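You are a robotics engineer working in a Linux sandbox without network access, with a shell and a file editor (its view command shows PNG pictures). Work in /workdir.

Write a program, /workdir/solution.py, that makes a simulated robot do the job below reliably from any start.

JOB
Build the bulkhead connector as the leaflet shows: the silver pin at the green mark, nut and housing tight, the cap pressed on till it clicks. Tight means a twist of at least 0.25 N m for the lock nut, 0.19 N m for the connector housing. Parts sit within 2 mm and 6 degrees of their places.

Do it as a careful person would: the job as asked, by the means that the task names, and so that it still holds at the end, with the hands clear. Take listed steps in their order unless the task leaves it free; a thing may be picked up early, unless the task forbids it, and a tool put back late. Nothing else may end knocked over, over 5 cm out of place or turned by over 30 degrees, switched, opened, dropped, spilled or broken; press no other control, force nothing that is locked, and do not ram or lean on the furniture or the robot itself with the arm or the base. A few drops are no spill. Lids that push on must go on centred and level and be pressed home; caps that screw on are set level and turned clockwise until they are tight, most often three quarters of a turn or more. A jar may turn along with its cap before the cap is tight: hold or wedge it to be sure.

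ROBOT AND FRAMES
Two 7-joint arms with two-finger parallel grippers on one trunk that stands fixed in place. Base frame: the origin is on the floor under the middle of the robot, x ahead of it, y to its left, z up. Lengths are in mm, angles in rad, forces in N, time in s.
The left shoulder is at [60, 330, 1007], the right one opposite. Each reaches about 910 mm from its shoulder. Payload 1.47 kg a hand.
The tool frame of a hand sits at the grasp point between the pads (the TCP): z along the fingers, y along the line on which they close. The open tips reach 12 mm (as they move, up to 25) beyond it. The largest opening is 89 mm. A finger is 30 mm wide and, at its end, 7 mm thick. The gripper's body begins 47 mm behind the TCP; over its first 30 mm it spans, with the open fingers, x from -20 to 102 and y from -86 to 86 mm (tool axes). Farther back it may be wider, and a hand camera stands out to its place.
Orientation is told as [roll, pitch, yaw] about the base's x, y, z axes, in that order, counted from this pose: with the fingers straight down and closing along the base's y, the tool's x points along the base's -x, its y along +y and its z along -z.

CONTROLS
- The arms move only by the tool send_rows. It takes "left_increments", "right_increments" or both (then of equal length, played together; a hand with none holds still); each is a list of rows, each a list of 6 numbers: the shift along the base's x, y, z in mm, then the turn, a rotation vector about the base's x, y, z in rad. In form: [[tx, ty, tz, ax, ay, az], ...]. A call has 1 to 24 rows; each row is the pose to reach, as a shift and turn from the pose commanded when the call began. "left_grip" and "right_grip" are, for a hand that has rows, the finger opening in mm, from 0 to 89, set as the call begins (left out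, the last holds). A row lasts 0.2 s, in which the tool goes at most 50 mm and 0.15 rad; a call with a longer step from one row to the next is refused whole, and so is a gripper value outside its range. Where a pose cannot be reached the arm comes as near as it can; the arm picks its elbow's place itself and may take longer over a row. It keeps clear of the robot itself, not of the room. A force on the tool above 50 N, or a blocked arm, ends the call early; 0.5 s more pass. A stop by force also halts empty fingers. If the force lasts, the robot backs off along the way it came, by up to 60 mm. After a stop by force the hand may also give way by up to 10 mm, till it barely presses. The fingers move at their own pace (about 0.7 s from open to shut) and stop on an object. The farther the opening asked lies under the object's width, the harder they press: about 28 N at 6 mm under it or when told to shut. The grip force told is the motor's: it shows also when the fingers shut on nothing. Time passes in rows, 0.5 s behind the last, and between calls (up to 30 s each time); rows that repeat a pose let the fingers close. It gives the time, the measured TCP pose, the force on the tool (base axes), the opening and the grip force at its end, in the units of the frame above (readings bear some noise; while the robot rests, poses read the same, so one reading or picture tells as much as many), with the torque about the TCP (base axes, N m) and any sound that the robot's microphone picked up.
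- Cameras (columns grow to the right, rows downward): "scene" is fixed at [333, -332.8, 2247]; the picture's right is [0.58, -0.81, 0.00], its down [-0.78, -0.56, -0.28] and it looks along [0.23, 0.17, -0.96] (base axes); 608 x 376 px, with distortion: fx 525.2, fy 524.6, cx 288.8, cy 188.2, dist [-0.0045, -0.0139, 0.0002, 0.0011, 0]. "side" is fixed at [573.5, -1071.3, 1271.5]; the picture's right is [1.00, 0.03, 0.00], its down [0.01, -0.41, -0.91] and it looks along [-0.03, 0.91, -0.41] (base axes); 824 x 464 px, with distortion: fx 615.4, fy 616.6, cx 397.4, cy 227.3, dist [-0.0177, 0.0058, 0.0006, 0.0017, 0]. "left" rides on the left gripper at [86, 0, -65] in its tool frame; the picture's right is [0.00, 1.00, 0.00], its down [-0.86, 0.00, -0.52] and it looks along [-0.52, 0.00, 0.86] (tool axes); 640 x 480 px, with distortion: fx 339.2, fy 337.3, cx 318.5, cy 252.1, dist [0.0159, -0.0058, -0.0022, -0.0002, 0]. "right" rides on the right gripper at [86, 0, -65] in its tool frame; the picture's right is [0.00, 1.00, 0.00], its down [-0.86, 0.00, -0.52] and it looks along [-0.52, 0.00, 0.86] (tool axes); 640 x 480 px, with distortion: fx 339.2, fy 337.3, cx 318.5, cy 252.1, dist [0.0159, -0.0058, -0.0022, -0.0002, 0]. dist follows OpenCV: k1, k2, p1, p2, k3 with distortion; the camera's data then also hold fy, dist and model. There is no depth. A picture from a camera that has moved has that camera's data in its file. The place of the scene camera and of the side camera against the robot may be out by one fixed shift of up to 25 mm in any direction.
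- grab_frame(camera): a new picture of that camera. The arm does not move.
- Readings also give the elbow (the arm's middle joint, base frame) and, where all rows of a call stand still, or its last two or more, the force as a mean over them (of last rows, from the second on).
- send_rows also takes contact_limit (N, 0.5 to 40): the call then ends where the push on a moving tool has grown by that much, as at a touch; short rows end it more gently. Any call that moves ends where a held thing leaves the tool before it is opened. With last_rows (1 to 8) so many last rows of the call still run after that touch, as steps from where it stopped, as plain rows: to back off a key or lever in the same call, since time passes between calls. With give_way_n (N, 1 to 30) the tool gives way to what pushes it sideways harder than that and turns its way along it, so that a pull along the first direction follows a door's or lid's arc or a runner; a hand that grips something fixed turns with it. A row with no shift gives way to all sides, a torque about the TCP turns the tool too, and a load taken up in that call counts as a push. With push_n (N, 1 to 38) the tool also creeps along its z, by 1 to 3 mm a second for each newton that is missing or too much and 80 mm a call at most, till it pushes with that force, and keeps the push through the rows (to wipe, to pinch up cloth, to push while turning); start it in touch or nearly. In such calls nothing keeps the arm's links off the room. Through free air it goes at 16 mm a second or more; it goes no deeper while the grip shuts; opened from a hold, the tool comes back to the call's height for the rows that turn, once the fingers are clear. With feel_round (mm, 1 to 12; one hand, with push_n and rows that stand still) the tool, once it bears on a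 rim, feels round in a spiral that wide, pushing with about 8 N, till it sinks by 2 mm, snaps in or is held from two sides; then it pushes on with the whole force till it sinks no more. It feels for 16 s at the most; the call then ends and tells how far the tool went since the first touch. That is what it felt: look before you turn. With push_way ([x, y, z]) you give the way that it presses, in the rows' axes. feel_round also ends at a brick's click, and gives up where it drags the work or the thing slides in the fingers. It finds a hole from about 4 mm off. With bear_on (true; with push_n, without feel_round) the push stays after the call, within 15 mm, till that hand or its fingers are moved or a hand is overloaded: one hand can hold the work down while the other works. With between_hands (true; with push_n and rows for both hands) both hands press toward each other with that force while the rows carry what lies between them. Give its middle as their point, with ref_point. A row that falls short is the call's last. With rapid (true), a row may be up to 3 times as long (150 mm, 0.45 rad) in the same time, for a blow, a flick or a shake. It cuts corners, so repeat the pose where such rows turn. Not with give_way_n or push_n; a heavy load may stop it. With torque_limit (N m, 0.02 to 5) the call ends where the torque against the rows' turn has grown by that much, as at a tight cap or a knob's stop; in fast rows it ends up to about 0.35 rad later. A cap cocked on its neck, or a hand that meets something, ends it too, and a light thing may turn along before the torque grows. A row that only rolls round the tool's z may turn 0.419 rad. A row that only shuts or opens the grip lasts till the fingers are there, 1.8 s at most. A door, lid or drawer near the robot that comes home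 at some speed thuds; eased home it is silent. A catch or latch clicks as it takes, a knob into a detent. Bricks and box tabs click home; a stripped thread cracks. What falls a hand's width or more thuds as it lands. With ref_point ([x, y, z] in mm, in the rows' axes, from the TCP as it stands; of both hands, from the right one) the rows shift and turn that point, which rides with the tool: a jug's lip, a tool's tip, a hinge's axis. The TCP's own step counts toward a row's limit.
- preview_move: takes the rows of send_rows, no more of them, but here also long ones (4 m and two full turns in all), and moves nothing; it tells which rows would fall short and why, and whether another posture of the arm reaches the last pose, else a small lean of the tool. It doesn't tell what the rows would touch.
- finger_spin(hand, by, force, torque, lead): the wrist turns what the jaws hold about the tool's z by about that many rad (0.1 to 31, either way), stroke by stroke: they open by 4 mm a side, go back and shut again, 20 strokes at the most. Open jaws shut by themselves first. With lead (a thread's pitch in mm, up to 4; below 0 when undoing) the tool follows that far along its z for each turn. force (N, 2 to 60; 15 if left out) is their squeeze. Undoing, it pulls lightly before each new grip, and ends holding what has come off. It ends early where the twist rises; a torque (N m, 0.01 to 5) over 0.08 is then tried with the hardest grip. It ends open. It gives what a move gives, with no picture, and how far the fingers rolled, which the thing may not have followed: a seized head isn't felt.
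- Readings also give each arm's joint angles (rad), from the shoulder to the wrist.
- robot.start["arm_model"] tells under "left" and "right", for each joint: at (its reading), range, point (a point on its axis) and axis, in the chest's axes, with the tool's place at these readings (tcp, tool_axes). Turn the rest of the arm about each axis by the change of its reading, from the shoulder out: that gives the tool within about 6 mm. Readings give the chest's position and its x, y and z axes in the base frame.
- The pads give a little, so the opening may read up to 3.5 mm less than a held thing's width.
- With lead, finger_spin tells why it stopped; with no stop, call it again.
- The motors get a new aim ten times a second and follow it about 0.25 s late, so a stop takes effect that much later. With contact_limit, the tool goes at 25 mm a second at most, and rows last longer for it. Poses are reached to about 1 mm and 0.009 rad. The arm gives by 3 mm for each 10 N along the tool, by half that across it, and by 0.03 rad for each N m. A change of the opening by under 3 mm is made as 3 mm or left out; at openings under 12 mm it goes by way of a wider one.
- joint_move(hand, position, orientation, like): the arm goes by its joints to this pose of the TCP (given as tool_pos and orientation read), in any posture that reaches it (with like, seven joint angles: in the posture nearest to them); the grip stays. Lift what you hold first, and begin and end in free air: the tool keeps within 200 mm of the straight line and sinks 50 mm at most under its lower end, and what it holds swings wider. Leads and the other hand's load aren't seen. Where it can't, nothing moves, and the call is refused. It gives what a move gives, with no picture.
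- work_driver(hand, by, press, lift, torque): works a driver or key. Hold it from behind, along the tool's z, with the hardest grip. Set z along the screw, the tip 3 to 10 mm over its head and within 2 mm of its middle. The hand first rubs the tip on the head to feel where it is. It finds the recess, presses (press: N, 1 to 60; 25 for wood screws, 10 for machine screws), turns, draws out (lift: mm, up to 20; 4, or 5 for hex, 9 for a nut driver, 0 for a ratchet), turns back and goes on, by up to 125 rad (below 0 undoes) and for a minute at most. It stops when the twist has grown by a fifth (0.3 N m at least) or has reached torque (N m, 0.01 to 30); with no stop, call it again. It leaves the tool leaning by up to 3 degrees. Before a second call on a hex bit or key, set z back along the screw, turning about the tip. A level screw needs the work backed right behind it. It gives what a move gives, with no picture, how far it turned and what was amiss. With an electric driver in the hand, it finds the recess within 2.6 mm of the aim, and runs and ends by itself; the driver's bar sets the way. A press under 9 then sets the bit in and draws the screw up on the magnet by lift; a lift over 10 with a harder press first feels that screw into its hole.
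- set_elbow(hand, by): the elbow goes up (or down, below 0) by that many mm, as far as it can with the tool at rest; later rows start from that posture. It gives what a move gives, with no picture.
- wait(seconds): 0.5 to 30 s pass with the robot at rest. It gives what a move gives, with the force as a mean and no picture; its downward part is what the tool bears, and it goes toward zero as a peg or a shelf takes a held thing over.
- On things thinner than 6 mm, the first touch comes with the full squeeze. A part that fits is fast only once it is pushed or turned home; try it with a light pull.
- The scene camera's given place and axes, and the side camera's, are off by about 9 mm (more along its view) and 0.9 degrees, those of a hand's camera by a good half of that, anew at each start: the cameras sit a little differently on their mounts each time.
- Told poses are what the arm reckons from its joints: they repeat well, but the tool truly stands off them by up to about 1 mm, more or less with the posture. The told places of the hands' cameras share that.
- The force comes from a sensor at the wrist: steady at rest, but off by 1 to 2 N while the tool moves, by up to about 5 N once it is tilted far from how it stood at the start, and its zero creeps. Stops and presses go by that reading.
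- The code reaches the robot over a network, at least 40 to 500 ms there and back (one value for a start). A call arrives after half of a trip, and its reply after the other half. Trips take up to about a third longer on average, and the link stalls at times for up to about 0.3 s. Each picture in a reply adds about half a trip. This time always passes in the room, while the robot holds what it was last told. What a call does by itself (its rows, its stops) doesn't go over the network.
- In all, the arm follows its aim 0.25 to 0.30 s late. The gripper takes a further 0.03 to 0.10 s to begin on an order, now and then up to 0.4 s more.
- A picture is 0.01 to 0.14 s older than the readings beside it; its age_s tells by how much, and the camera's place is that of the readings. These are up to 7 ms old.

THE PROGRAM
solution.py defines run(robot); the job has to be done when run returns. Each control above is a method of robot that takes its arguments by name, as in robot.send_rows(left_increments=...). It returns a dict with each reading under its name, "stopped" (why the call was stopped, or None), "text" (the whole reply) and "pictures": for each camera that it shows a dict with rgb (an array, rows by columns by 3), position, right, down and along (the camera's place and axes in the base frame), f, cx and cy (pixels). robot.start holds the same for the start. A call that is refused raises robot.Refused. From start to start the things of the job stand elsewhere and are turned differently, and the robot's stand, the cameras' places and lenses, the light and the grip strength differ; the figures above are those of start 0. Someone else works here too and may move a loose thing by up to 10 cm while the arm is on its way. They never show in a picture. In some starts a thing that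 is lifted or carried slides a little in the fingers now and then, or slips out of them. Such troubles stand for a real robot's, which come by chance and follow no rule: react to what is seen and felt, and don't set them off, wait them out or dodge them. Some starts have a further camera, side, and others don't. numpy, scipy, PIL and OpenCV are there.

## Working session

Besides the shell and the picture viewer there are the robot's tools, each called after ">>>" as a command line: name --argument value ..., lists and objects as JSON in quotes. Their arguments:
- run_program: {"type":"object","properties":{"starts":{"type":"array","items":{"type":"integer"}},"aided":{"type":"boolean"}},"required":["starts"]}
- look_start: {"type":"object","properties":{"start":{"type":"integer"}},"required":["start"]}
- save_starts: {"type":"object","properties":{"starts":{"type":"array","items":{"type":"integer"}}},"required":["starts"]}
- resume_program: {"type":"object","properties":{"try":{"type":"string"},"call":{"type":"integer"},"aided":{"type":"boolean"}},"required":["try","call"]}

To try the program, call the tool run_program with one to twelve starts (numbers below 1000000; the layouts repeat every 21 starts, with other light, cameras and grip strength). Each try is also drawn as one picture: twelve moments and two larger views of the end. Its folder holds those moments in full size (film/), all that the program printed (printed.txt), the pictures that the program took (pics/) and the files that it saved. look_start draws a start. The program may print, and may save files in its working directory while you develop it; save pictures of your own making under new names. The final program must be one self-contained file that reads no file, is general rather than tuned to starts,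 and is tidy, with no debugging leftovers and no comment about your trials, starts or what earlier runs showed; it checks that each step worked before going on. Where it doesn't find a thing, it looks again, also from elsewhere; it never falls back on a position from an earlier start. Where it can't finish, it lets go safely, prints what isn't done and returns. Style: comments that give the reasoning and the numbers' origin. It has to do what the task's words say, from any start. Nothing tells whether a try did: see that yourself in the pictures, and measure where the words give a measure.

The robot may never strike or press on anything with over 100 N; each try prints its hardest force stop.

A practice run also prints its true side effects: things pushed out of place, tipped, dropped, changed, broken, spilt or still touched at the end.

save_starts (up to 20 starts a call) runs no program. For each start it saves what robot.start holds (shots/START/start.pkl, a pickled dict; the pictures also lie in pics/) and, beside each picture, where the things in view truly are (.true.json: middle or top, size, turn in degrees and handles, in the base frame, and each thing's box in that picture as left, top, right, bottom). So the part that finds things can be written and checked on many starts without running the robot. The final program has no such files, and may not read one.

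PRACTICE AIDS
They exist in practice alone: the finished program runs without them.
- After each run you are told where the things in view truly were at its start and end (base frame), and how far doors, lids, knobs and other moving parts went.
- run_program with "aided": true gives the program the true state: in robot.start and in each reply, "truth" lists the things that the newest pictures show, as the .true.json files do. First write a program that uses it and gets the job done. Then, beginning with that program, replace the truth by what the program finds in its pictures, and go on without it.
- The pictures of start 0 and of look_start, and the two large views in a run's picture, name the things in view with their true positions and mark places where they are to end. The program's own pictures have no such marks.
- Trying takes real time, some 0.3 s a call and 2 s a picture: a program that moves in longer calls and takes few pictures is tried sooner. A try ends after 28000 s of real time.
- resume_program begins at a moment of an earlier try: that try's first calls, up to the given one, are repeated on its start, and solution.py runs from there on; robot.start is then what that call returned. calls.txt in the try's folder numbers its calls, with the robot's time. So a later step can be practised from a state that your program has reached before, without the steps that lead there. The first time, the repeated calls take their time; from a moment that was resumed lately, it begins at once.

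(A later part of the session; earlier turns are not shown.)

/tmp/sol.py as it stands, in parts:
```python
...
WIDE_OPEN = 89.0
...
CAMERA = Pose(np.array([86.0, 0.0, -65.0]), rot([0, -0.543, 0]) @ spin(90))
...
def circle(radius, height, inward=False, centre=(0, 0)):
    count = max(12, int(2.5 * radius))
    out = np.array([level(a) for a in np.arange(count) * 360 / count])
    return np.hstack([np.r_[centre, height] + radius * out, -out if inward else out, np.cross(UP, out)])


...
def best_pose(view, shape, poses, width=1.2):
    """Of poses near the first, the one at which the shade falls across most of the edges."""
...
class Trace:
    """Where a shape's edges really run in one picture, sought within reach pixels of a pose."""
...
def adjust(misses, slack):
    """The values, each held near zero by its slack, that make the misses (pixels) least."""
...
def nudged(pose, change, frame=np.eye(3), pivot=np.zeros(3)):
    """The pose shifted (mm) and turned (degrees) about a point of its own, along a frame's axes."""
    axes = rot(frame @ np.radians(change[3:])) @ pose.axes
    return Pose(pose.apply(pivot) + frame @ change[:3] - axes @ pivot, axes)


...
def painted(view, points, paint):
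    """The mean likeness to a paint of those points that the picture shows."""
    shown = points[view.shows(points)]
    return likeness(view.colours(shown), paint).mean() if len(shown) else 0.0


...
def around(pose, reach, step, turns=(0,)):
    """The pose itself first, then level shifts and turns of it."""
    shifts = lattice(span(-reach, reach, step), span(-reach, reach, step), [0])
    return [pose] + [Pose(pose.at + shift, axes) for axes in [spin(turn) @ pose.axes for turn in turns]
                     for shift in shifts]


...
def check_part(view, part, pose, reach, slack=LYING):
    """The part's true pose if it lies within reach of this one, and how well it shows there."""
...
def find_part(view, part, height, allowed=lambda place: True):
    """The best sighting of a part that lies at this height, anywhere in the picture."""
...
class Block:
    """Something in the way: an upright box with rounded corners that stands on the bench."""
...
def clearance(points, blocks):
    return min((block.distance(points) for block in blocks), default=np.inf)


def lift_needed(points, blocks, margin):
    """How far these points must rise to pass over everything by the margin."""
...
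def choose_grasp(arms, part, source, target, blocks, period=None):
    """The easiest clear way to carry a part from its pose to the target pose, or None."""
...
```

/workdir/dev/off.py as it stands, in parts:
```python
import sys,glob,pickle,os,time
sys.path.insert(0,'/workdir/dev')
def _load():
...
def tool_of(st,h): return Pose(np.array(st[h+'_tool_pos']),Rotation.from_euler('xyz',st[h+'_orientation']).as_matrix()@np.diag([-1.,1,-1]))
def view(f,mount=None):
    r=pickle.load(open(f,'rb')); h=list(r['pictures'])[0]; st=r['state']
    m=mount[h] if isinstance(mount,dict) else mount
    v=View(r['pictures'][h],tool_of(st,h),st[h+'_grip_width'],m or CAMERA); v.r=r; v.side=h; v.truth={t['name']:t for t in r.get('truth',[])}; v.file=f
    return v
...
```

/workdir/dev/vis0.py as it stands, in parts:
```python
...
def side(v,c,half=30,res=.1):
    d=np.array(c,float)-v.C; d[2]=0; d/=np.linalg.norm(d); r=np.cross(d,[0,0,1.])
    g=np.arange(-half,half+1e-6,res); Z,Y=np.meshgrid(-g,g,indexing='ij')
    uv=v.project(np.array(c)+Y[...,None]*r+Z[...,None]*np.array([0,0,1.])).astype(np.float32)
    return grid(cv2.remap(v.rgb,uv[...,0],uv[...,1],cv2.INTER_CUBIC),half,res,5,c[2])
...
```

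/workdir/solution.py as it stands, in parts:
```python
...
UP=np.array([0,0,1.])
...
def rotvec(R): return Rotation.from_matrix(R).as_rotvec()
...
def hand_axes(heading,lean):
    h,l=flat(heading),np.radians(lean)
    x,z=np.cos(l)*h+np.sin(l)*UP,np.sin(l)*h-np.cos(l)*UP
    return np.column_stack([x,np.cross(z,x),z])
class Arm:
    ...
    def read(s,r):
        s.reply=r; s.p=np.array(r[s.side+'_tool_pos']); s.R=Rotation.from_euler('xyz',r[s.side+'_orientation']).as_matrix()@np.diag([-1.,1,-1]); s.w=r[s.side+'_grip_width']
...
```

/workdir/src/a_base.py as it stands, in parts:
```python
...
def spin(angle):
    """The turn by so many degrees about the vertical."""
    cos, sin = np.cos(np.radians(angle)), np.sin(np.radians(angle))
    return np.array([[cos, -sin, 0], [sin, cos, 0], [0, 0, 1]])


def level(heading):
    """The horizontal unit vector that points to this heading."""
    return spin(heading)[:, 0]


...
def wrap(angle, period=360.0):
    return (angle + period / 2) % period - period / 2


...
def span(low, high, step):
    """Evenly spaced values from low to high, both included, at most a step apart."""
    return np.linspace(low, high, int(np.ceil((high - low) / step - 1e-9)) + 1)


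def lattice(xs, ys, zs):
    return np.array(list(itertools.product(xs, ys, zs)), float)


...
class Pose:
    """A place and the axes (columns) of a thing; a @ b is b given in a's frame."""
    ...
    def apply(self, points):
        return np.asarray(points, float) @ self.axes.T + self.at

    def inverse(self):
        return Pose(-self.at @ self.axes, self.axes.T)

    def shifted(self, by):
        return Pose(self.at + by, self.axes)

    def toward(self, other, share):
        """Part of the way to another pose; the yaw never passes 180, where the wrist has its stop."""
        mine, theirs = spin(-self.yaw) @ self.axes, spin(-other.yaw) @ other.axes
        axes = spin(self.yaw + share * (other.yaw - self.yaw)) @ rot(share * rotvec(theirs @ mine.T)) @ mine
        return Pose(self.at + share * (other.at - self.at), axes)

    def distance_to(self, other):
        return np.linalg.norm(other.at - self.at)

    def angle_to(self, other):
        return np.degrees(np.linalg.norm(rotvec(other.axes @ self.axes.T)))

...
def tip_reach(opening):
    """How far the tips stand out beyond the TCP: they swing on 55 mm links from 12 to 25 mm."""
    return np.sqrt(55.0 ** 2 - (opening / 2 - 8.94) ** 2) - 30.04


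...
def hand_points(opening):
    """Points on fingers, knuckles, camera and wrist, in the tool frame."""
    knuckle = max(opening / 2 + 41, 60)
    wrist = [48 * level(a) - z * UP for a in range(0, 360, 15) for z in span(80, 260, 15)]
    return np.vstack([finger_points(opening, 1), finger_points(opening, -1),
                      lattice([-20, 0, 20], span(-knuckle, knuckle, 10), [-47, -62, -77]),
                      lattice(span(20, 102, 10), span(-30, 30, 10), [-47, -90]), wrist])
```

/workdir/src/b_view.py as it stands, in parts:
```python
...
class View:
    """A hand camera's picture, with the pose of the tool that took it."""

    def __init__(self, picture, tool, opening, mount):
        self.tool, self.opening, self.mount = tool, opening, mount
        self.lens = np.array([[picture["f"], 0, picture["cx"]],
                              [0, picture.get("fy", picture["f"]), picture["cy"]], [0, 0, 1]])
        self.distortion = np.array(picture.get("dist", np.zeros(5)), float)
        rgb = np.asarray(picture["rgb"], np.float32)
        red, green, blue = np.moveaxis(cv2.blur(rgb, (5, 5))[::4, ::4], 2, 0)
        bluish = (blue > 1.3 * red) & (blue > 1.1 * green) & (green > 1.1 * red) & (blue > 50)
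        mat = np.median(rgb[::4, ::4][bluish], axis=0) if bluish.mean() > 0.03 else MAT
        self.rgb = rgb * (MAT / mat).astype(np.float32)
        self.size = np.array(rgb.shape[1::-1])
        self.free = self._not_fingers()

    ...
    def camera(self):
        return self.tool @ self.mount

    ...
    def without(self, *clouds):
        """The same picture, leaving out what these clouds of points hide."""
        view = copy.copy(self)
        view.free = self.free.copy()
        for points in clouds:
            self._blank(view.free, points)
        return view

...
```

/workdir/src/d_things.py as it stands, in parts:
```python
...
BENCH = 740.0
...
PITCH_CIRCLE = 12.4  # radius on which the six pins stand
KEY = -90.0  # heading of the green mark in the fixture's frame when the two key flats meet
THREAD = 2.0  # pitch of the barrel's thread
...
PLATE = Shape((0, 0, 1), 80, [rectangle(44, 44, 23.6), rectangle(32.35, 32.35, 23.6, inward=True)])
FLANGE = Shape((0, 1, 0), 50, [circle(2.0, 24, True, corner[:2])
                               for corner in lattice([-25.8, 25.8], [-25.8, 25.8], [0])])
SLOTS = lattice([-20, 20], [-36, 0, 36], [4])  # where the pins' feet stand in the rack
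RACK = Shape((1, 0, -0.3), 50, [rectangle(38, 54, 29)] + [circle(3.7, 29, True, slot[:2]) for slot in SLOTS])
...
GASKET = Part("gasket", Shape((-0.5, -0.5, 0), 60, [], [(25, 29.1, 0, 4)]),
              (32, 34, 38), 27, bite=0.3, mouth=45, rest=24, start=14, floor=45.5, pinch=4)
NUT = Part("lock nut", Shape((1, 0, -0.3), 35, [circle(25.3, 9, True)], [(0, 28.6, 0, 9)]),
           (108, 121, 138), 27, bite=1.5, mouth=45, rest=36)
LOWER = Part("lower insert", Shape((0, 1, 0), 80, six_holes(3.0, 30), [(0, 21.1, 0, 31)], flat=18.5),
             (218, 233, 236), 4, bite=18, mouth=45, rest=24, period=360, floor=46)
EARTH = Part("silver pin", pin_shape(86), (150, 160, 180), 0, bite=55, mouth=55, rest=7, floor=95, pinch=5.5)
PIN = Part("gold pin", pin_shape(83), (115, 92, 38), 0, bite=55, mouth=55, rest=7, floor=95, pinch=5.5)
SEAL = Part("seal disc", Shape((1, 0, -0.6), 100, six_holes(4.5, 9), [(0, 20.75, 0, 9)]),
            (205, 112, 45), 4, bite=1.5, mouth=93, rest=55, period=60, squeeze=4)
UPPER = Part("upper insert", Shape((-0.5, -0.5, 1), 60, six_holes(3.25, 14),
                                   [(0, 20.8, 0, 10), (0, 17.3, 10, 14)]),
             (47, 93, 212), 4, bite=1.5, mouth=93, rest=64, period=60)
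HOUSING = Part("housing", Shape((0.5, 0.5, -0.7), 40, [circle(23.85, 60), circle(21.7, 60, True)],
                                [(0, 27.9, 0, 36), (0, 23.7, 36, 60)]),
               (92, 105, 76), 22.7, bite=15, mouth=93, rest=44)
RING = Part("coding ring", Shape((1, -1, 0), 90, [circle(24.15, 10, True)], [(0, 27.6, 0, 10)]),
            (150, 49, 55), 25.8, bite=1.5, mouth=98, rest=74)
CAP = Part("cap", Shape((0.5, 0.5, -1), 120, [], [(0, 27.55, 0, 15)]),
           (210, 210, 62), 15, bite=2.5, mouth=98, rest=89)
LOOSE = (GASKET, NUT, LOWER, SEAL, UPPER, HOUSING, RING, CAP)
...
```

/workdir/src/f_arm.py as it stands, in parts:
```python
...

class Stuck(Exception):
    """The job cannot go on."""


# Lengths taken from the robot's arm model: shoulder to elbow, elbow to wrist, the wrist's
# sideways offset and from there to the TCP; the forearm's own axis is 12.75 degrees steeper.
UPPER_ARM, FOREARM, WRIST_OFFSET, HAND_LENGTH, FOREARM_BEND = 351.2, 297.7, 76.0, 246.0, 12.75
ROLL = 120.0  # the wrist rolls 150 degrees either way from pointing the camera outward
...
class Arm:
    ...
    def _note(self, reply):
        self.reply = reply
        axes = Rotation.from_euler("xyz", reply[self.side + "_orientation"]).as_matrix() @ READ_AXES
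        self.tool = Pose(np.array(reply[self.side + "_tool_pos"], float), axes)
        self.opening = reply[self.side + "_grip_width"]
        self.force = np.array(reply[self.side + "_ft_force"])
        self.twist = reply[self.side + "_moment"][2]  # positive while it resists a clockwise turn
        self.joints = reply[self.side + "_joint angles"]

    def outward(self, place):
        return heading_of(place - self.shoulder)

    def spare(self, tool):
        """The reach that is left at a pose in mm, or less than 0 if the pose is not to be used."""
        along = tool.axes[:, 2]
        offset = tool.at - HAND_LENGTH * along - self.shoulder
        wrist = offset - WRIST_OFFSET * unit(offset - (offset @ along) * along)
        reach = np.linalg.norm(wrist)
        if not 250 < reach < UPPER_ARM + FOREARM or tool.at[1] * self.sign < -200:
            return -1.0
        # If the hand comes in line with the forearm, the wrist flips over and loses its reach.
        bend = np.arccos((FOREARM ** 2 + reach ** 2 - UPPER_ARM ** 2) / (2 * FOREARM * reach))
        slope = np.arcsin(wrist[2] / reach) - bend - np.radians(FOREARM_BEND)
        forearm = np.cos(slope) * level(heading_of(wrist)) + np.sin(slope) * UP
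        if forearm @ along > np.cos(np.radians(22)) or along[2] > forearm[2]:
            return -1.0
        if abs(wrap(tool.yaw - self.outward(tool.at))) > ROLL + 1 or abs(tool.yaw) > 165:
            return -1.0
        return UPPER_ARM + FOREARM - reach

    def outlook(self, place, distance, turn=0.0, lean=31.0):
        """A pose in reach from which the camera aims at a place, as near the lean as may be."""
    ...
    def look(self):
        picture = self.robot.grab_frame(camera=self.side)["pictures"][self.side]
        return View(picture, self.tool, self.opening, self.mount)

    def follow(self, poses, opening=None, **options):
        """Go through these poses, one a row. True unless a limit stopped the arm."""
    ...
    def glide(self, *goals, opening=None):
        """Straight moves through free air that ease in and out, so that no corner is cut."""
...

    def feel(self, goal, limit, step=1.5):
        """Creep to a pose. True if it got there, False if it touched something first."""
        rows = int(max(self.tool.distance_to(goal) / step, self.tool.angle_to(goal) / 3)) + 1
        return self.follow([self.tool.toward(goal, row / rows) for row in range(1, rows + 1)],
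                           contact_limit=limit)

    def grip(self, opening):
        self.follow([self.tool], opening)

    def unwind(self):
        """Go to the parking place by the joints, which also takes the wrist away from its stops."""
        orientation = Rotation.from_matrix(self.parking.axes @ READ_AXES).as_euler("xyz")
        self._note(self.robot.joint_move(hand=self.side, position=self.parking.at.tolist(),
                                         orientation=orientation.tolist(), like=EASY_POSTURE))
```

```bash
cd /workdir && cat > dev/sub.py <<'E'
def sub(f,a,b,n=1):
    s=open('/workdir/src/'+f).read(); assert s.count(a)==n,(f,a,s.count(a)); open('/workdir/src/'+f,'w').write(s.replace(a,b))
def between(f,a,b,new):
    s=open('/workdir/src/'+f).read(); i=s.index(a); j=s.index(b,i) if b else len(s); open('/workdir/src/'+f,'w').write(s[:i]+new+s[j:])
E
cat > /tmp/edit.py <<'E'
import sys; sys.path.insert(0,'/workdir/dev')
from sub import *
sub('f_arm.py','= 351.2, 297.7, 76.0','= 297.7, 351.2, 76.0')
sub('f_arm.py','np.cos(np.radians(22))','np.cos(np.radians(20))')
between('f_arm.py','    def feel(self','    def grip(','''    def lower(self, goal, limit, step=1.5):
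        """Creep straight down onto a pose. True if it got there, False if it touched something."""
        heights = span(0, max(self.tool.at[2] - goal.at[2], 0.1), step)[-2::-1]
        return self.follow([goal.shifted(height * UP) for height in heights], contact_limit=limit)

    def rise(self, height):
        return self.glide(self.tool.shifted(height * UP))

''')
sub('d_things.py','bite=0.3, mouth=45','bite=-0.5, mouth=45')
sub('f_arm.py','''class Stuck(Exception):
    """The job cannot go on."""
''','''class Stuck(Exception):
    """The job cannot go on."""


class Missed(Exception):
    """This attempt at a part has failed and the hand is empty: look again and start over."""
''')
E
python /tmp/edit.py
cat > src/h_bench.py <<'E'


# ---------------------------------------------------------------------------------------------
# The bench: what stands where, and moving about above it
# ---------------------------------------------------------------------------------------------

# Places to look down on. The first four cover the bench; the rest show what fingers or tall
# things hid from there.
LOOKOUTS = [(700, 350), (700, 100), (700, -150), (700, -400),
            (620, -480), (800, -280), (600, -230), (820, -30), (580, 20), (800, 230), (600, 260), (680, 470)]
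# Views of the plate for calibration: distance, turn, lean, and how far beside it the camera aims.
PLATE_VIEWS = [(230, 0, 25, 90), (215, 70, 22, 0), (225, 0, 4, 0), (215, -70, 22, 0), (230, 0, 25, -90)]


class Bench:
    def __init__(self, robot):
        self.arms = [Arm(robot, side) for side in ("left", "right")]
        self.fixture = self.shell = self.rack = self.stand = None
        self.lying = {}  # loose part -> its pose
        self.racked = {}  # number of a slot in the rack -> the pin in it
        self.built = 45.0  # height of the connector so far

    def nearer_arm(self, place):
        return min(self.arms, key=lambda arm: np.linalg.norm(place - arm.shoulder))

    def slot(self, number):
        return self.rack @ Pose(SLOTS[number])

    def blocks(self, but=None):
        """Everything in the way, except what stands right at a given pose."""
        if self.rack is None:  # nothing is known yet: stay above the tallest thing, a pin in the rack
            return [Block(Pose(np.zeros(3)), (2000, 2000), 0, BENCH + 90)]
        blocks = [Block(self.fixture, (44, 64), 6, BENCH + 24), Block(self.fixture, (0, 0), 29, BENCH + self.built),
                  Block(self.rack, (35, 63), 3, BENCH + 8), Block(self.rack, (35, 51), 3, BENCH + 29)]
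        if self.stand:
            blocks += [Block(self.stand, (34, 48), 3, BENCH + 8), Block(self.stand, (34, 17), 3, BENCH + 14)]
        standing = list(self.lying.items()) + [(pin, self.slot(number)) for number, pin in self.racked.items()]
        blocks += [Block(pose, (0, 0), part.radius, pose.at[2] + part.height) for part, pose in standing]
        return [block for block in blocks if but is None or np.hypot(*(block.pose.at - but.at)[:2]) > 8]

    def safe_height(self, arm, tool, opening=0):
        """The lowest height of the TCP at which the hand and what it holds clear everything here."""
        cloud = hand_points(round(max(arm.opening, opening)))
        if arm.held:
            cloud = np.vstack([cloud, arm.held[1].apply(arm.held[0].cloud())])
        return tool.at[2] + lift_needed(tool.apply(cloud), self.blocks(), 12)

    def travel(self, arm, goal, opening=None):
        """Straight up, across no higher than need be, and straight down to the goal."""
        for other in self.arms:
            if other is not arm and other.tool.distance_to(other.parking) > 20:
                self.park(other)
        for _ in range(3):
            way = 1 + arm.tool.distance_to(goal) + 2 * abs(goal.yaw - arm.tool.yaw)
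            height = max(self.safe_height(arm, arm.tool.toward(goal, share), opening or 0)
                         for share in span(0, 1, 15 / way))
            ok = arm.tool.at[2] > height - 1 or arm.rise(height - arm.tool.at[2])
            stops = [goal.shifted((height - goal.at[2]) * UP)] if goal.at[2] < height - 1 else []
            if ok and arm.glide(*stops, goal, opening=opening) and arm.joints[5] > 0.05:
                return
            self.check_hold(arm)
            # Short of the goal, or the wrist has flipped: start afresh from the parking place.
            arm.rise(max(self.safe_height(arm, arm.tool), BENCH + 230) - arm.tool.at[2])
            arm.unwind()
        raise Stuck(f"the {arm.side} arm does not get to {np.round(goal.at)}")

    def park(self, arm):
        height = max(self.safe_height(arm, arm.tool.toward(arm.parking, share)) for share in span(0, 1, 0.04))
        if height > arm.tool.at[2]:
            arm.rise(height - arm.tool.at[2])
        if not arm.glide(arm.parking):
            arm.unwind()

    def check_hold(self, arm):
        """Notice a part that has left the fingers: they then shut further."""
        if arm.held:
            part = arm.held[0]
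            if arm.opening < max(part.width - part.squeeze, 0) + 1 and arm.grip_force < 3 or arm.opening < 2:
                arm.held = None
                raise Missed(f"the {part.name} slipped out of the fingers")

    def look_at(self, place, distance, arm=None, turn=0.0, lean=31.0, opening=WIDE_OPEN):
        arm = arm or self.nearer_arm(place)
        tool = arm.outlook(place, distance, turn, lean)
        if tool is None:
            return None
        self.travel(arm, tool.shifted(max(self.safe_height(arm, tool, opening) - tool.at[2], 0) * UP), opening)
        return arm.look()

    def overviews(self, lookouts):
        """Pictures of the bench, each taken only when it is asked for."""
        for x, y in lookouts:
            place = np.array([x, y, BENCH])
            arm = self.nearer_arm(place)
            view = self.look_at(place, 400, arm, turn=-arm.outward(place))
            if view:
                yield view

    def survey(self):
        """Calibrate both cameras, then find the fixture, the rack with its pins and all loose parts."""
        for arm in self.arms:
            arm.unwind()
        views = list(self.overviews(LOOKOUTS[:4]))
        self.fixture = self.shell = self.best_sighting(find_plate, views, "fixture")
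        for arm in self.arms:
            self.calibrate(arm)
        rack = self.best_sighting(find_rack, views, "pin rack")
        for part in LOOSE:
            self.lying[part] = self.best_sighting(lambda view: self.find(view, part), views, part.name)
        self.stand = Pose(self.lying[GASKET].at, self.fixture.axes)
        self.rack, self.racked = rack, dict.fromkeys(range(len(SLOTS)), EARTH)

    def best_sighting(self, find, views, name):
        """The best-borne-out find in the pictures; with none, more are taken and added."""
        found = max(map(find, views), key=lambda item: item[0])[1]
        more = self.overviews(LOOKOUTS[len(views):])
        while found is None:
            views.append(next(more, None))
            if views[-1] is None:
                raise Stuck(f"the {name} is nowhere to be seen")
            found = find(views[-1])[1]
        return found

    def find(self, view, part):
        def off_fixture(place):
            return np.hypot(*(place - self.fixture.at)[:2]) > 45

        return find_part(view, part, BENCH + part.start, off_fixture)

    def calibrate(self, arm):
        """Find how the camera really sits on the hand, from several views of the white plate."""
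        traces = []
        for distance, turn, lean, aside in PLATE_VIEWS:
            place = self.fixture.at + 24 * UP + aside * level(arm.outward(self.fixture.at) + 90)
            view = self.look_at(place, distance, arm, turn, lean)
            if view:
                pose = best_pose(view, PLATE, around(self.fixture, 27, 3), width=3)
                pose, support = fit([view], PLATE, pose, (5, 5, 10, 1, 1, 2))
                traces += [Trace(view, PLATE, pose, 2)] * bool(support > 0.5)
        if len(traces) < 4:
            raise Stuck(f"the {arm.side} camera does not show the fixture clearly")

        def misses(values):
            arm.mount = nudged(CAMERA, values[:6])
            plate = nudged(self.fixture, np.r_[values[6:9], 0, 0, values[9]])
            return np.concatenate([trace.misses(plate) for trace in traces])

        self.fixture = Pose(np.r_[self.fixture.at[:2], BENCH], spin(self.fixture.yaw))
        slack = np.array([10, 10, 10, 1, 1, 1, 15, 15, 1, 2])
        rough = least_squares(lambda scaled: np.r_[misses(scaled * slack), scaled], np.zeros(10)).x * slack
        values = rough + adjust(lambda step: misses(rough + step), slack)
        if np.median(np.abs(misses(values))) > 0.6:
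            raise Stuck(f"the {arm.side} camera cannot be calibrated")
        self.fixture = self.shell = nudged(self.fixture, np.r_[values[6:9], 0, 0, values[9]])

    def anchor(self, view, arm):
        """Measure fixture and shell anew in this picture, so that the arm's own errors drop out."""
        clouds = [self.shell.apply(np.vstack([circle(28, z)[:, :3] for z in (24, self.built)]))]
        if arm.held:
            clouds.append((view.tool @ arm.held[1]).apply(arm.held[0].cloud()))
        view = view.without(*clouds)
        seat = self.fixture.inverse() @ self.shell
        fixture, support = fit([view], PLATE, self.fixture, (2, 2, 0.3, 0.01, 0.01, 0.7), reaches=(5, 2, 1.5))
        if support > 0.5:
            self.fixture = Pose(fixture.at, spin(fixture.yaw))
        # The shell has a millimetre of play in the fixture.
        shell, support = fit([view], FLANGE, self.fixture @ seat, (0.5, 0.5, 0.01, 0.01, 0.01, 0.7), reaches=(2, 1.5))
        self.shell = Pose(shell.at, spin(shell.yaw)) if support > 0.5 else self.fixture @ seat

    def read_rack(self):
        """Tell the silver pin from the gold ones."""
        for lean in (10, 22, 0):  # seen aslant, each pin shows its length
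            view = self.look_at(self.rack.at + 50 * UP, 190, lean=lean)
            if view is None:
                continue
            pose = best_pose(view, RACK, around(self.rack, 12, 2), width=2)
            pose, support = fit([view], RACK, pose, (3, 3, 0.3, 0.01, 0.01, 2))
            shaft = lattice([0], [0], span(30, 75, 2))
            gold = np.array([painted(view, pose.apply(slot + shaft), PIN.paint) for slot in SLOTS])
            least, second = np.sort(gold)[:2]
            if support > 0.5 and least < 0.5 * second and second > 0.2:
                self.rack = pose
                self.racked = {number: EARTH if number == np.argmin(gold) else PIN for number in range(len(SLOTS))}
                return
        raise Stuck("the silver pin cannot be told from the gold ones")

    def seek(self, part, last):
        """Find a part that is no longer where it was, first nearby and then all over the bench."""
        self.lying.pop(part, None)
        for view in self.overviews([np.clip(last[:2], (600, -520), (820, 480))] + LOOKOUTS):
            pose = self.find(view, part)[1]
            if pose:
                self.lying[part] = pose
                return
        raise Stuck(f"the {part.name} is lost")
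E
cat > src/i_job.py <<'E'


# ---------------------------------------------------------------------------------------------
# The job
# ---------------------------------------------------------------------------------------------

HOVER = 12.0  # a part is checked this far above its mouth
# Where to try when a part does not go in: along the heading (the direction that the fingers do
# not centre), across it, and turned (degrees).
NUDGES = [(0, 0, 0), (1, 0, 0), (-1, 0, 0), (0, 0, 3), (0, 0, -3), (0, 0.9, 0), (0, -0.9, 0), (2, 0, 0), (-2, 0, 0)]


class Job:
    def __init__(self, robot):
        self.bench = Bench(robot)
        self.core = Pose(np.zeros(3), spin(KEY))  # the lower insert's axis and green mark in the shell's frame

    # Taking and setting down

    def take(self, grasp, source, resight):
        """Take a part; resight finds it in a last picture from just above. Gives its pose before the grip."""
        arm, part = grasp.arm, grasp.part
        over = part.height - part.bite
        self.bench.travel(arm, grasp.tool(source.at).shifted((over + 22) * UP), grasp.opening)
        pose = resight(arm.look())
        if pose is None or pose.distance_to(source) > 6 or (
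                part.period and abs(wrap(pose.yaw - source.yaw, part.period)) > 10):
            raise Missed(f"the {part.name} is not where it was")
        goal = grasp.tool(pose.at)
        arm.glide(goal.shifted((over + 6) * UP))
        if not arm.lower(goal, 5, step=1 if part is GASKET else 2.5) and arm.tool.distance_to(goal) > 3:
            arm.rise(over + 22)
            raise Missed(f"the fingers touched something on their way to the {part.name}")
        arm.grip(part.width - part.squeeze)
        if abs(arm.opening - part.width + 1) > (2.5 if part.pinch else 4):
            arm.grip(grasp.opening)
            arm.rise(over + 22)
            raise Missed(f"the fingers did not close on the {part.name}")
        held = arm.tool.inverse() @ pose
        held.at[1] = (goal.inverse() @ pose).at[1]  # the fingers have pushed it into their middle
        arm.held = part, held
        return pose

    def check_in_hand(self, arm, view):
        """Measure how the part sits in the fingers now; it may have slid between the pads."""
        part, held = arm.held
        believed, frame = view.tool @ held, spin(view.tool.yaw)
        pivot = held.inverse().apply([0, 0, tip_reach(part.width) - 4])
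        loose = 4 if part is GASKET else 0.3  # held by its wall, it can sag and swing
        slack = (2, 0.2, 2, loose, 1.5, 2 if part.period else loose)
        slides = [nudged(believed, np.array([x, 0, z, 0, pitch, 0]), frame, pivot)
                  for x, z, pitch in lattice(span(-9, 9, 1.5), span(-10, 5, 1.5), (0, -4, 4, -8, 8))]
        slid = best_pose(view, part.shape, [believed] + slides, width=0.9)
        (pose, support), (other, more) = (fit([view], part.shape, start, slack, frame, pivot, reaches=(3, 2, 1.5))
                                          for start in (believed, slid))
        if more > support + 0.08:
            pose, support = other, more
        if support > 0.3:
            arm.held = part, view.tool.inverse() @ pose

    def insert(self, grasp, seat):
        """Bring the held part to its seat (in the shell's frame, at bench height) and let go of it."""
        arm, part, bench = grasp.arm, grasp.part, self.bench

        def tool(height, nudge=(0, 0, 0)):
            pose = bench.shell @ seat
            shift = spin(arm.tool.yaw) @ [nudge[0] * (2.5 if part in (EARTH, PIN) else 1), nudge[1], 0]
            return Pose(pose.at + shift + height * UP, spin(nudge[2]) @ pose.axes) @ arm.held[1].inverse()

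        def height():
            return (arm.tool @ arm.held[1]).at[2] - bench.shell.at[2]

        bench.travel(arm, tool(part.mouth + HOVER))
        for _ in range(3):
            for _ in range(3):
                bench.check_hold(arm)
                view = arm.look()
                self.check_in_hand(arm, view)
                bench.anchor(view, arm)
                goal = tool(part.mouth + HOVER)
                if arm.tool.distance_to(goal) < 3 and arm.tool.angle_to(goal) < 2.5:
                    break
                arm.glide(goal)
            fingers = tool(0).apply(hand_points(round(arm.opening)))[:, 2].min() - bench.shell.at[2]
            low = max(part.rest - 1.5, part.floor - fingers)
            for nudge in NUDGES:
                if nudge[2] and not part.period:
                    continue
                arm.glide(tool(min(height() + 4, part.mouth + 5), nudge))
                arm.lower(tool(low, nudge), 7, step=2)
                bench.check_hold(arm)
                if height() < low + 4 or part in (EARTH, PIN) and height() < part.mouth - 10:
                    return self.let_go(grasp)
            arm.rise(part.mouth + HOVER - height())
        raise Stuck(f"the {part.name} does not go in")

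    def let_go(self, grasp):
        grasp.arm.grip(grasp.part.width + 10)
        grasp.arm.held = None

    def set_down(self, grasp, pose):
        """Put the held part down on the mat."""
        arm, part = grasp.arm, grasp.part
        self.bench.travel(arm, pose.shifted(15 * UP) @ arm.held[1].inverse())
        self.check_in_hand(arm, arm.look())
        arm.lower(pose.shifted(-2 * UP) @ arm.held[1].inverse(), 4)
        self.let_go(grasp)
        self.bench.lying[part] = pose

    def plan(self, part, source, target):
        """A grasp for the way to the target, or else one to a free spot from where there is one."""
        bench = self.bench
        grasp = choose_grasp(bench.arms, part, source, target, bench.blocks)
        if grasp:
            return grasp, None
        spots = [spot for spot in lattice(span(560, 720, 20), span(-400, 400, 25), [BENCH])
                 if clearance(spot[None], bench.blocks(source)) > part.radius + 22]
        for spot in sorted(spots, key=lambda spot: np.linalg.norm(spot - source.at) + 2 * spot[0])[:25]:
            grasp = choose_grasp(bench.arms, part, source, Pose(spot), bench.blocks, period=0)
            if grasp:
                stop = Pose(spot, spin(grasp.turn) @ source.axes)
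                if choose_grasp(bench.arms, part, stop, target, bench.blocks):
                    return grasp, stop
        raise Stuck(f"there is no clear way to take the {part.name}")

    def mount(self, part, seat):
        """Fetch a loose part and put it on the connector."""
        bench = self.bench

        def resight(view):
            pose = check_part(view, part, source, 8)[1] or bench.find(view, part)[1]
            if pose:
                bench.lying[part] = pose
            return pose

        for _ in range(8):
            source = bench.lying[part]
            grasp, stop = self.plan(part, source, (bench.shell @ seat).shifted(part.rest * UP))
            try:
                yaw = self.take(grasp, source, resight).yaw + grasp.turn - bench.shell.yaw
                del bench.lying[part]
                if stop:
                    self.set_down(grasp, stop)
                    continue
                if part.period:
                    yaw += wrap(seat.yaw - yaw, part.period)
                self.insert(grasp, Pose(seat.at, spin(yaw)))
                bench.built = max(bench.built, part.rest + part.height)
                return grasp.arm
            except Missed as trouble:
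                print(f"{trouble}; looking again")
                if bench.lying.get(part, source) is source:
                    bench.seek(part, grasp.arm.tool.at)
        raise Stuck(f"the {part.name} could not be fetched")

    def inspect(self, part, seat, height, arm=None):
        """Where a part really sits on the connector, in the shell's frame, or None if it is not there."""
        bench = self.bench
        arm = arm or bench.nearer_arm(bench.shell.at)
        view = bench.look_at(bench.shell.at + (height + part.height) * UP, 160, arm, lean=20)
        bench.anchor(view, arm)
        expected = (bench.shell @ seat).shifted(height * UP)
        pose = best_pose(view, part.shape, [expected.shifted(up * UP) for up in span(0, 30, 1.5)])
        pose, support = fit([view], part.shape, pose, (0.4, 0.4, 4, 2, 2, 3 if part.period else 0.01))
        return bench.shell.inverse() @ pose if support > 0.4 else None

    def upright(self, arm, heading, tips, opening):
        """The tool straight down over the connector, its fingertips at this height."""
        place = self.bench.shell.at + (tips + tip_reach(opening)) * UP
        return Pose(place, hand_axes(arm.outward(place) + heading, 0))

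    def press(self, part, height, force, heading=0.0):
        """Press a part down with the fingertips, on its rim or, for a solid one, in the middle."""
        arm = self.bench.nearer_arm(self.bench.shell.at)
        opening = 0 if part in (LOWER, CAP) else 2 * part.radius - 6
        top = height + part.height
        self.bench.travel(arm, self.upright(arm, heading, max(top, self.bench.built) + 14, opening), opening)
        arm.lower(self.upright(arm, heading, top - 2, opening), 5, step=2)
        arm.follow([arm.tool] * 8, push_n=force)
        heard = arm.reply["text"]
        arm.rise(self.bench.built + 14 - top)
        return heard

    def tighten(self, part, tips, needed):
        """Screw a part down with the fingertips at this height, until it bears the needed twist."""
        arm = self.bench.nearer_arm(self.bench.shell.at)
        opening = part.width + 14

        def turned(angle):
            return self.upright(arm, ROLL - angle, tips - THREAD * angle / 360, part.width)

        self.bench.travel(arm, turned(0).shifted((self.bench.built + 14 - tips) * UP), opening)
        if not arm.lower(turned(0), 6, step=4):
            raise Stuck(f"the fingers cannot get round the {part.name}")
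        for _ in range(12):  # it takes four turns at most, that is seven strokes
            zero, peak = arm.twist, 0.0
            arm.grip(part.width - 12)
            # Rows of 0.1 rad: the twist then overshoots no further than the pads would slip anyway.
            if not arm.follow([turned(angle) for angle in span(0, 2 * ROLL - 20, 5.7)[1:]], torque_limit=0.15):
                for _ in range(20):
                    arm.follow([Pose(arm.tool.at, spin(-1.7) @ arm.tool.axes)] * 3)
                    peak = max(peak, arm.twist - zero)
                    if peak > 1.55 * needed:
                        break
            arm.grip(opening)
            if peak > 1.2 * needed:
                arm.rise(self.bench.built + 14 - tips)
                return
            arm.glide(turned(0))
        raise Stuck(f"the {part.name} does not get tight")

    # The steps of the leaflet

    def fit_part(self, part, seat=Pose(np.zeros(3))):
        """Mount a part and see that it sits; one that hangs too high is pressed home."""
        arm = self.mount(part, seat)
        for heading in (0, 90, 45, None):
            pose = self.inspect(part, seat, part.rest, arm)
            if pose and pose.at[2] < part.rest + 2.5 and pose.tilt < 4:
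                return pose
            if heading is not None:
                self.press(part, part.rest, 10, heading)
        raise Stuck(f"the {part.name} does not sit in its place")

    def gasket(self):
        self.fit_part(GASKET)

    def nut(self):
        self.fit_part(NUT)
        self.tighten(NUT, 30.2, 0.25)
        self.inspect(NUT, Pose(np.zeros(3)), 28)

    def lower_insert(self):
        pose = self.fit_part(LOWER, self.core)
        self.core = Pose(np.r_[pose.at[:2], 0], spin(pose.yaw))

    def pin(self, part, hole):
        bench = self.bench
        seat = self.core @ Pose(PITCH_CIRCLE * level(60 * hole))

        def resight(view):
            pose, support = fit([view], RACK, bench.rack, (2, 2, 0.3, 0.01, 0.01, 1))
            if support > 0.4:
                bench.rack = pose
            return Pose(bench.slot(number).at)

        for _ in range(4):
            number = next(number for number, pin in bench.racked.items() if pin is part)
            source = Pose(bench.slot(number).at)
            grasp = choose_grasp(bench.arms, part, source, (bench.shell @ seat).shifted(40 * UP), bench.blocks)
            try:
                self.take(grasp, source, resight)
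                del bench.racked[number]
                self.insert(grasp, Pose(seat.at, spin(grasp.turn - bench.shell.yaw)))
                bench.built = max(bench.built, part.rest + part.height)
                return
            except Missed as trouble:
                print(f"{trouble}; looking again")
                bench.racked[number] = part
        raise Stuck(f"a {part.name} could not be fetched")

    def pins(self):
        self.bench.read_rack()
        self.pin(EARTH, 0)
        for hole in (5, 4, 3, 1, 2):
            self.pin(PIN, hole)
        self.bench.look_at(self.bench.shell.at + 70 * UP, 150, self.bench.arms[1])

    def seal(self):
        self.fit_part(SEAL, self.core)

    def upper_insert(self):
        self.fit_part(UPPER, self.core)

    def housing(self):
        self.fit_part(HOUSING)
        self.tighten(HOUSING, 55, 0.19)
        self.bench.built = 98
        self.inspect(HOUSING, Pose(np.zeros(3)), 38)

    def ring(self):
        self.fit_part(RING)

    def cap(self):
        self.fit_part(CAP)
        for force in (20, 28, 36):
            if "snap" in self.press(CAP, CAP.rest, force):
                return
        raise Stuck("the cap does not click")
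E
cat > src/j_run.py <<'E'


def run(robot):
    job = Job(robot)
    steps = [("finding the parts", job.bench.survey), ("gasket", job.gasket), ("lock nut", job.nut),
             ("lower insert", job.lower_insert), ("pins", job.pins), ("seal disc", job.seal),
             ("upper insert", job.upper_insert), ("housing", job.housing), ("coding ring", job.ring),
             ("cap", job.cap)]
    try:
        while steps:
            steps[0][1]()
            steps.pop(0)
    except (Stuck, robot.Refused) as trouble:
        print(f"Stopped: {trouble}. Not done: {', '.join(name for name, _ in steps)}.")
    for arm in job.bench.arms:
        job.bench.park(arm)
E
cat > /tmp/edit.py <<'E'
import sys; sys.path.insert(0,'/workdir/dev')
from sub import *
sub('f_arm.py','''        self.force = np.array(reply[self.side + "_ft_force"])
''','''        self.grip_force = reply[self.side + "_grip_force"]
        self.force = np.array(reply[self.side + "_ft_force"])
''')
sub('f_arm.py','return View(picture, self.tool, self.opening, self.mount)','return View(picture, self)')
sub('b_view.py','''    def __init__(self, picture, tool, opening, mount):
        self.tool, self.opening, self.mount = tool, opening, mount
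''','''    def __init__(self, picture, arm):
        self.arm, self.tool, self.opening = arm, arm.tool, arm.opening
''')
sub('b_view.py','return self.tool @ self.mount','return self.tool @ self.arm.mount')
s=open('/workdir/dev/off.py').read()
s=s.replace("v=View(r['pictures'][h],tool_of(st,h),st[h+'_grip_width'],m or CAMERA);","import types; v=View(r['pictures'][h],types.SimpleNamespace(side=h,tool=tool_of(st,h),opening=st[h+'_grip_width'],mount=m or (Pose(*r['mount']) if 'mount' in r else CAMERA),held=None));")
open('/workdir/dev/off.py','w').write(s)
E
python /tmp/edit.py
cat > dev/z_debug.py <<'E'


# ---- debug tail ----
import pickle as _pk, sys as _sys, time as _time, traceback as _tb
np.set_printoptions(precision=1, suppress=True, linewidth=200)
_LOG = open('log.txt', 'w'); _N = [0, 0]; _T = {}
_NAMES = {GASKET: 'flange gasket', NUT: 'lock nut', LOWER: 'lower insert', SEAL: 'seal disc', UPPER: 'upper insert', HOUSING: 'connector housing', RING: 'coding ring', CAP: 'dust cap', EARTH: 'earth pin', PIN: 'contact pin'}
def _log(*a):
    print(*a, file=_LOG); _LOG.flush()
_print = print
def print(*a, **k):
    if 'file' not in k: _log('PRINT', *a)
    _print(*a, **k)
def _notes(r):
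    return [l[:260] for l in r['text'].split('\n') if l and not l.startswith(('left_', 'right_', 'chest', 'time:', 'stops so far')) and 'joints allow' not in l]
def _wrap(cls, name):
    def deco(f):
        old = getattr(cls, name); setattr(cls, name, lambda *a, **k: f(old, *a, **k))
    return deco
def _ps(p):
    return 'None' if p is None else '%s yaw %.1f tilt %.1f' % (p.at, p.yaw, p.tilt)
def _truth(part, pose):
    c = pose.apply([0, 0, part.height / 2]); ts = [t for t in _T.get('now', []) if t['name'] == _NAMES[part]]
    if not ts: return 'no truth'
    t = min(ts, key=lambda t: np.linalg.norm(c - t['centre']))
    if part is LOWER: c = pose.apply([0, 1, part.height / 2])
    return 'err %s dyaw %.1f truetilt %s' % (c - t['centre'], wrap(pose.yaw - t['yaw'], part.period) if part.period else 0, t['tilt'])
@_wrap(Arm, 'look')
def _(old, s):
    r = s.robot.grab_frame(camera=s.side); _N[0] += 1; _N[1] += 1
    _T['now'] = r.get('truth', []); who = _sys._getframe(2).f_code.co_name
    d = dict(pictures=r['pictures'], truth=_T['now'], mount=(s.mount.at, s.mount.axes), state={k: v for k, v in s.reply.items() if k not in ('pictures', 'arm_model')},
             held=s.held and (s.held[0].name, s.held[1].at, s.held[1].axes))
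    b = _T['job'].bench
    d['bench'] = {k: (getattr(b, k).at, getattr(b, k).axes) for k in ('fixture', 'shell', 'rack') if getattr(b, k)}; d['built'] = b.built; d['core'] = (_T['job'].core.at, _T['job'].core.axes)
    name = 'v%03d_%s_%s' % (_N[0], _T.get('step', ''), who); _pk.dump(d, open(name + '.pkl', 'wb')); _log('  look', name, 'call', _N[1])
    return View(r['pictures'][s.side], s)
@_wrap(Arm, 'follow')
def _(old, s, poses, opening=None, **k):
    ok = old(s, poses, opening, **k); _N[1] += (len(poses) + 21) // 22
    who = _sys._getframe(2).f_code.co_name; e = s.tool.at - poses[-1].at
    if who != 'glide' or not ok or _notes(s.reply) or np.linalg.norm(e) > 2:
        _log('    %s %s t%.0f n%d' % (s.side[0], who, s.reply['time'], len(poses)), s.tool.at, 'e', e, 'h%.0f' % s.tool.yaw, 'F', s.force, 'Mz', s.twist, 'w', s.opening, s.grip_force, _notes(s.reply) or '')
    return ok
@_wrap(Arm, 'unwind')
def _(old, s):
    old(s); _N[1] += 1; _log('  unwind', s.side, s.tool.at, s.joints, _notes(s.reply) or '')
@_wrap(Bench, 'calibrate')
def _(old, s, arm):
    old(s, arm); _log('  calib', arm.side, arm.mount.at - CAMERA.at, np.degrees(rotvec(arm.mount.axes @ CAMERA.axes.T)).round(2).tolist(), _ps(s.fixture))
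@_wrap(Bench, 'anchor')
def _(old, s, view, arm):
    old(s, view, arm); t = [(t['centre'][:2], t['yaw']) for t in _T['now'] if t['name'] == 'connector shell']
    _log('  anchor', _ps(s.fixture), '| shell', _ps(s.fixture.inverse() @ s.shell), t, _T['fits'][-2:])
_fit = fit
def fit(*a, **k):
    r = _fit(*a, **k); _T.setdefault('fits', []).append(round(float(r[1]), 2)); return r
@_wrap(Job, 'take')
def _(old, s, grasp, source, resight):
    _log(' take', grasp.part.name, grasp.arm.side, 'h%.0f lean %.0f turn %.0f gap %.0f' % (grasp.heading, grasp.lean, grasp.turn, grasp.gap), _ps(source), 'spare %.0f' % grasp.arm.spare(grasp.tool(source.at)))
    def rs(view):
        p = resight(view); _log('  resight', _ps(p), _T['fits'][-1:], _truth(grasp.part, p) if p else ''); return p
    return old(s, grasp, source, rs)
@_wrap(Job, 'check_in_hand')
def _(old, s, arm, view):
    part, a = arm.held; old(s, arm, view); b = arm.held[1]; F = spin(view.tool.yaw); A, B = view.tool @ a, view.tool @ b
    _log('  inhand', part.name, 'moved', (B.at - A.at) @ F, np.degrees(rotvec(B.axes @ A.axes.T)) @ F, _T['fits'][-2:], '| before', _truth(part, A), '| after', _truth(part, B))
@_wrap(Job, 'inspect')
def _(old, s, part, seat, height, *a):
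    p = old(s, part, seat, height, *a); _log('  inspect', part.name, 'want', height, _ps(p), _T['fits'][-1:], _truth(part, s.bench.shell @ (p or seat.shifted(height * UP)))); return p
@_wrap(Job, '__init__')
def _(old, s, robot):
    old(s, robot); _T['job'] = s
def _step(cls, n):
    @_wrap(cls, n)
    def _(old, s, *a):
        _T['step'] = n; _log('STEP', n, 'call', _N[1], 'cpu %.0f' % _time.process_time())
        if n == _STOP_AT: raise Stuck('debug stop')
        return old(s, *a)
_STOP_AT = None
_step(Bench, 'survey')
for _n in ('gasket', 'nut', 'lower_insert', 'pins', 'seal', 'upper_insert', 'housing', 'ring', 'cap'): _step(Job, _n)
_run = run
def run(robot):
    try: _run(robot)
    except Exception: _log(_tb.format_exc()); raise
    _log('END call', _N[1], 'cpu %.0f' % _time.process_time())
E
cat > dev/build.sh <<'E'
#!/bin/bash
# build.sh [final|STOP_AT]
cd /workdir
cat src/[a-y]_*.py > solution.py
if [ "$1" != final ]; then
  if [ -n "$1" ]; then sed "s/^_STOP_AT = None/_STOP_AT = '$1'/" dev/z_debug.py >> solution.py; else cat dev/z_debug.py >> solution.py; fi
fi
python -m py_compile solution.py && wc -l solution.py
E
chmod +x dev/build.sh; dev/build.sh; python -m pyflakes solution.py 2>/dev/null | grep -v "redefinition" | head
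```

```text
1363 solution.py
```

>>> run_program --starts '[3]' --aided true

```text
start 3: the program ran to its end; ended at 168 s after 72 calls; force stops 0; side effects: none; picture: runs/021_start3/film.png
truly, at the start (base frame, mm): flange gasket middle [665.0, 170.0, 756.0], turned -90.0 degrees; lower insert middle [718.0, 298.0, 755.0], turned 21.0 degrees; earth pin middle [685.0, -185.0, 787.0], turned -90.0 degrees; contact pin middle [685.0, -221.0, 785.0], turned -90.0 degrees; contact pin middle [645.0, -149.0, 785.0], turned -90.0 degrees; contact pin middle [645.0, -185.0, 785.0], turned -90.0 degrees; contact pin middle [645.0, -221.0, 785.0], turned -90.0 degrees; contact pin middle [685.0, -149.0, 785.0], turned -90.0 degrees; seal disc middle [564.0, 43.0, 744.0], turned 153.0 degrees; upper insert middle [707.0, 96.0, 747.0], turned -152.0 degrees; coding ring middle [799.0, -182.0, 745.0], turned -84.0 degrees; lock nut middle [562.0, 253.0, 745.0], turned -35.0 degrees; connector housing middle [807.0, 20.0, 770.0], turned -111.0 degrees; dust cap middle [694.0, -354.0, 747.0], turned -5.0 degrees; connector shell middle [665.0, 0.0, 763.0], turned -90.0 degrees
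truly, at the end (base frame, mm): flange gasket middle [665.0, 1.0, 766.0], turned -86.0 degrees; lower insert middle [718.0, 298.0, 755.0], turned 21.0 degrees; earth pin middle [685.0, -185.0, 787.0], turned -90.0 degrees; contact pin middle [685.0, -221.0, 785.0], turned -90.0 degrees; contact pin middle [645.0, -149.0, 785.0], turned -90.0 degrees; contact pin middle [645.0, -185.0, 785.0], turned -90.0 degrees; contact pin middle [645.0, -221.0, 785.0], turned -90.0 degrees; contact pin middle [685.0, -149.0, 785.0], turned -90.0 degrees; seal disc middle [564.0, 43.0, 744.0], turned 153.0 degrees; upper insert middle [707.0, 96.0, 747.0], turned -152.0 degrees; coding ring middle [799.0, -182.0, 745.0], turned -84.0 degrees; lock nut middle [562.0, 253.0, 745.0], turned -35.0 degrees; connector housing middle [807.0, 20.0, 770.0], turned -111.0 degrees; dust cap middle [694.0, -354.0, 747.0], turned -5.0 degrees
Stopped: the gasket does not sit in its place. Not done: gasket, lock nut, lower insert, pins, seal disc, upper insert, housing, coding ring, cap.
```

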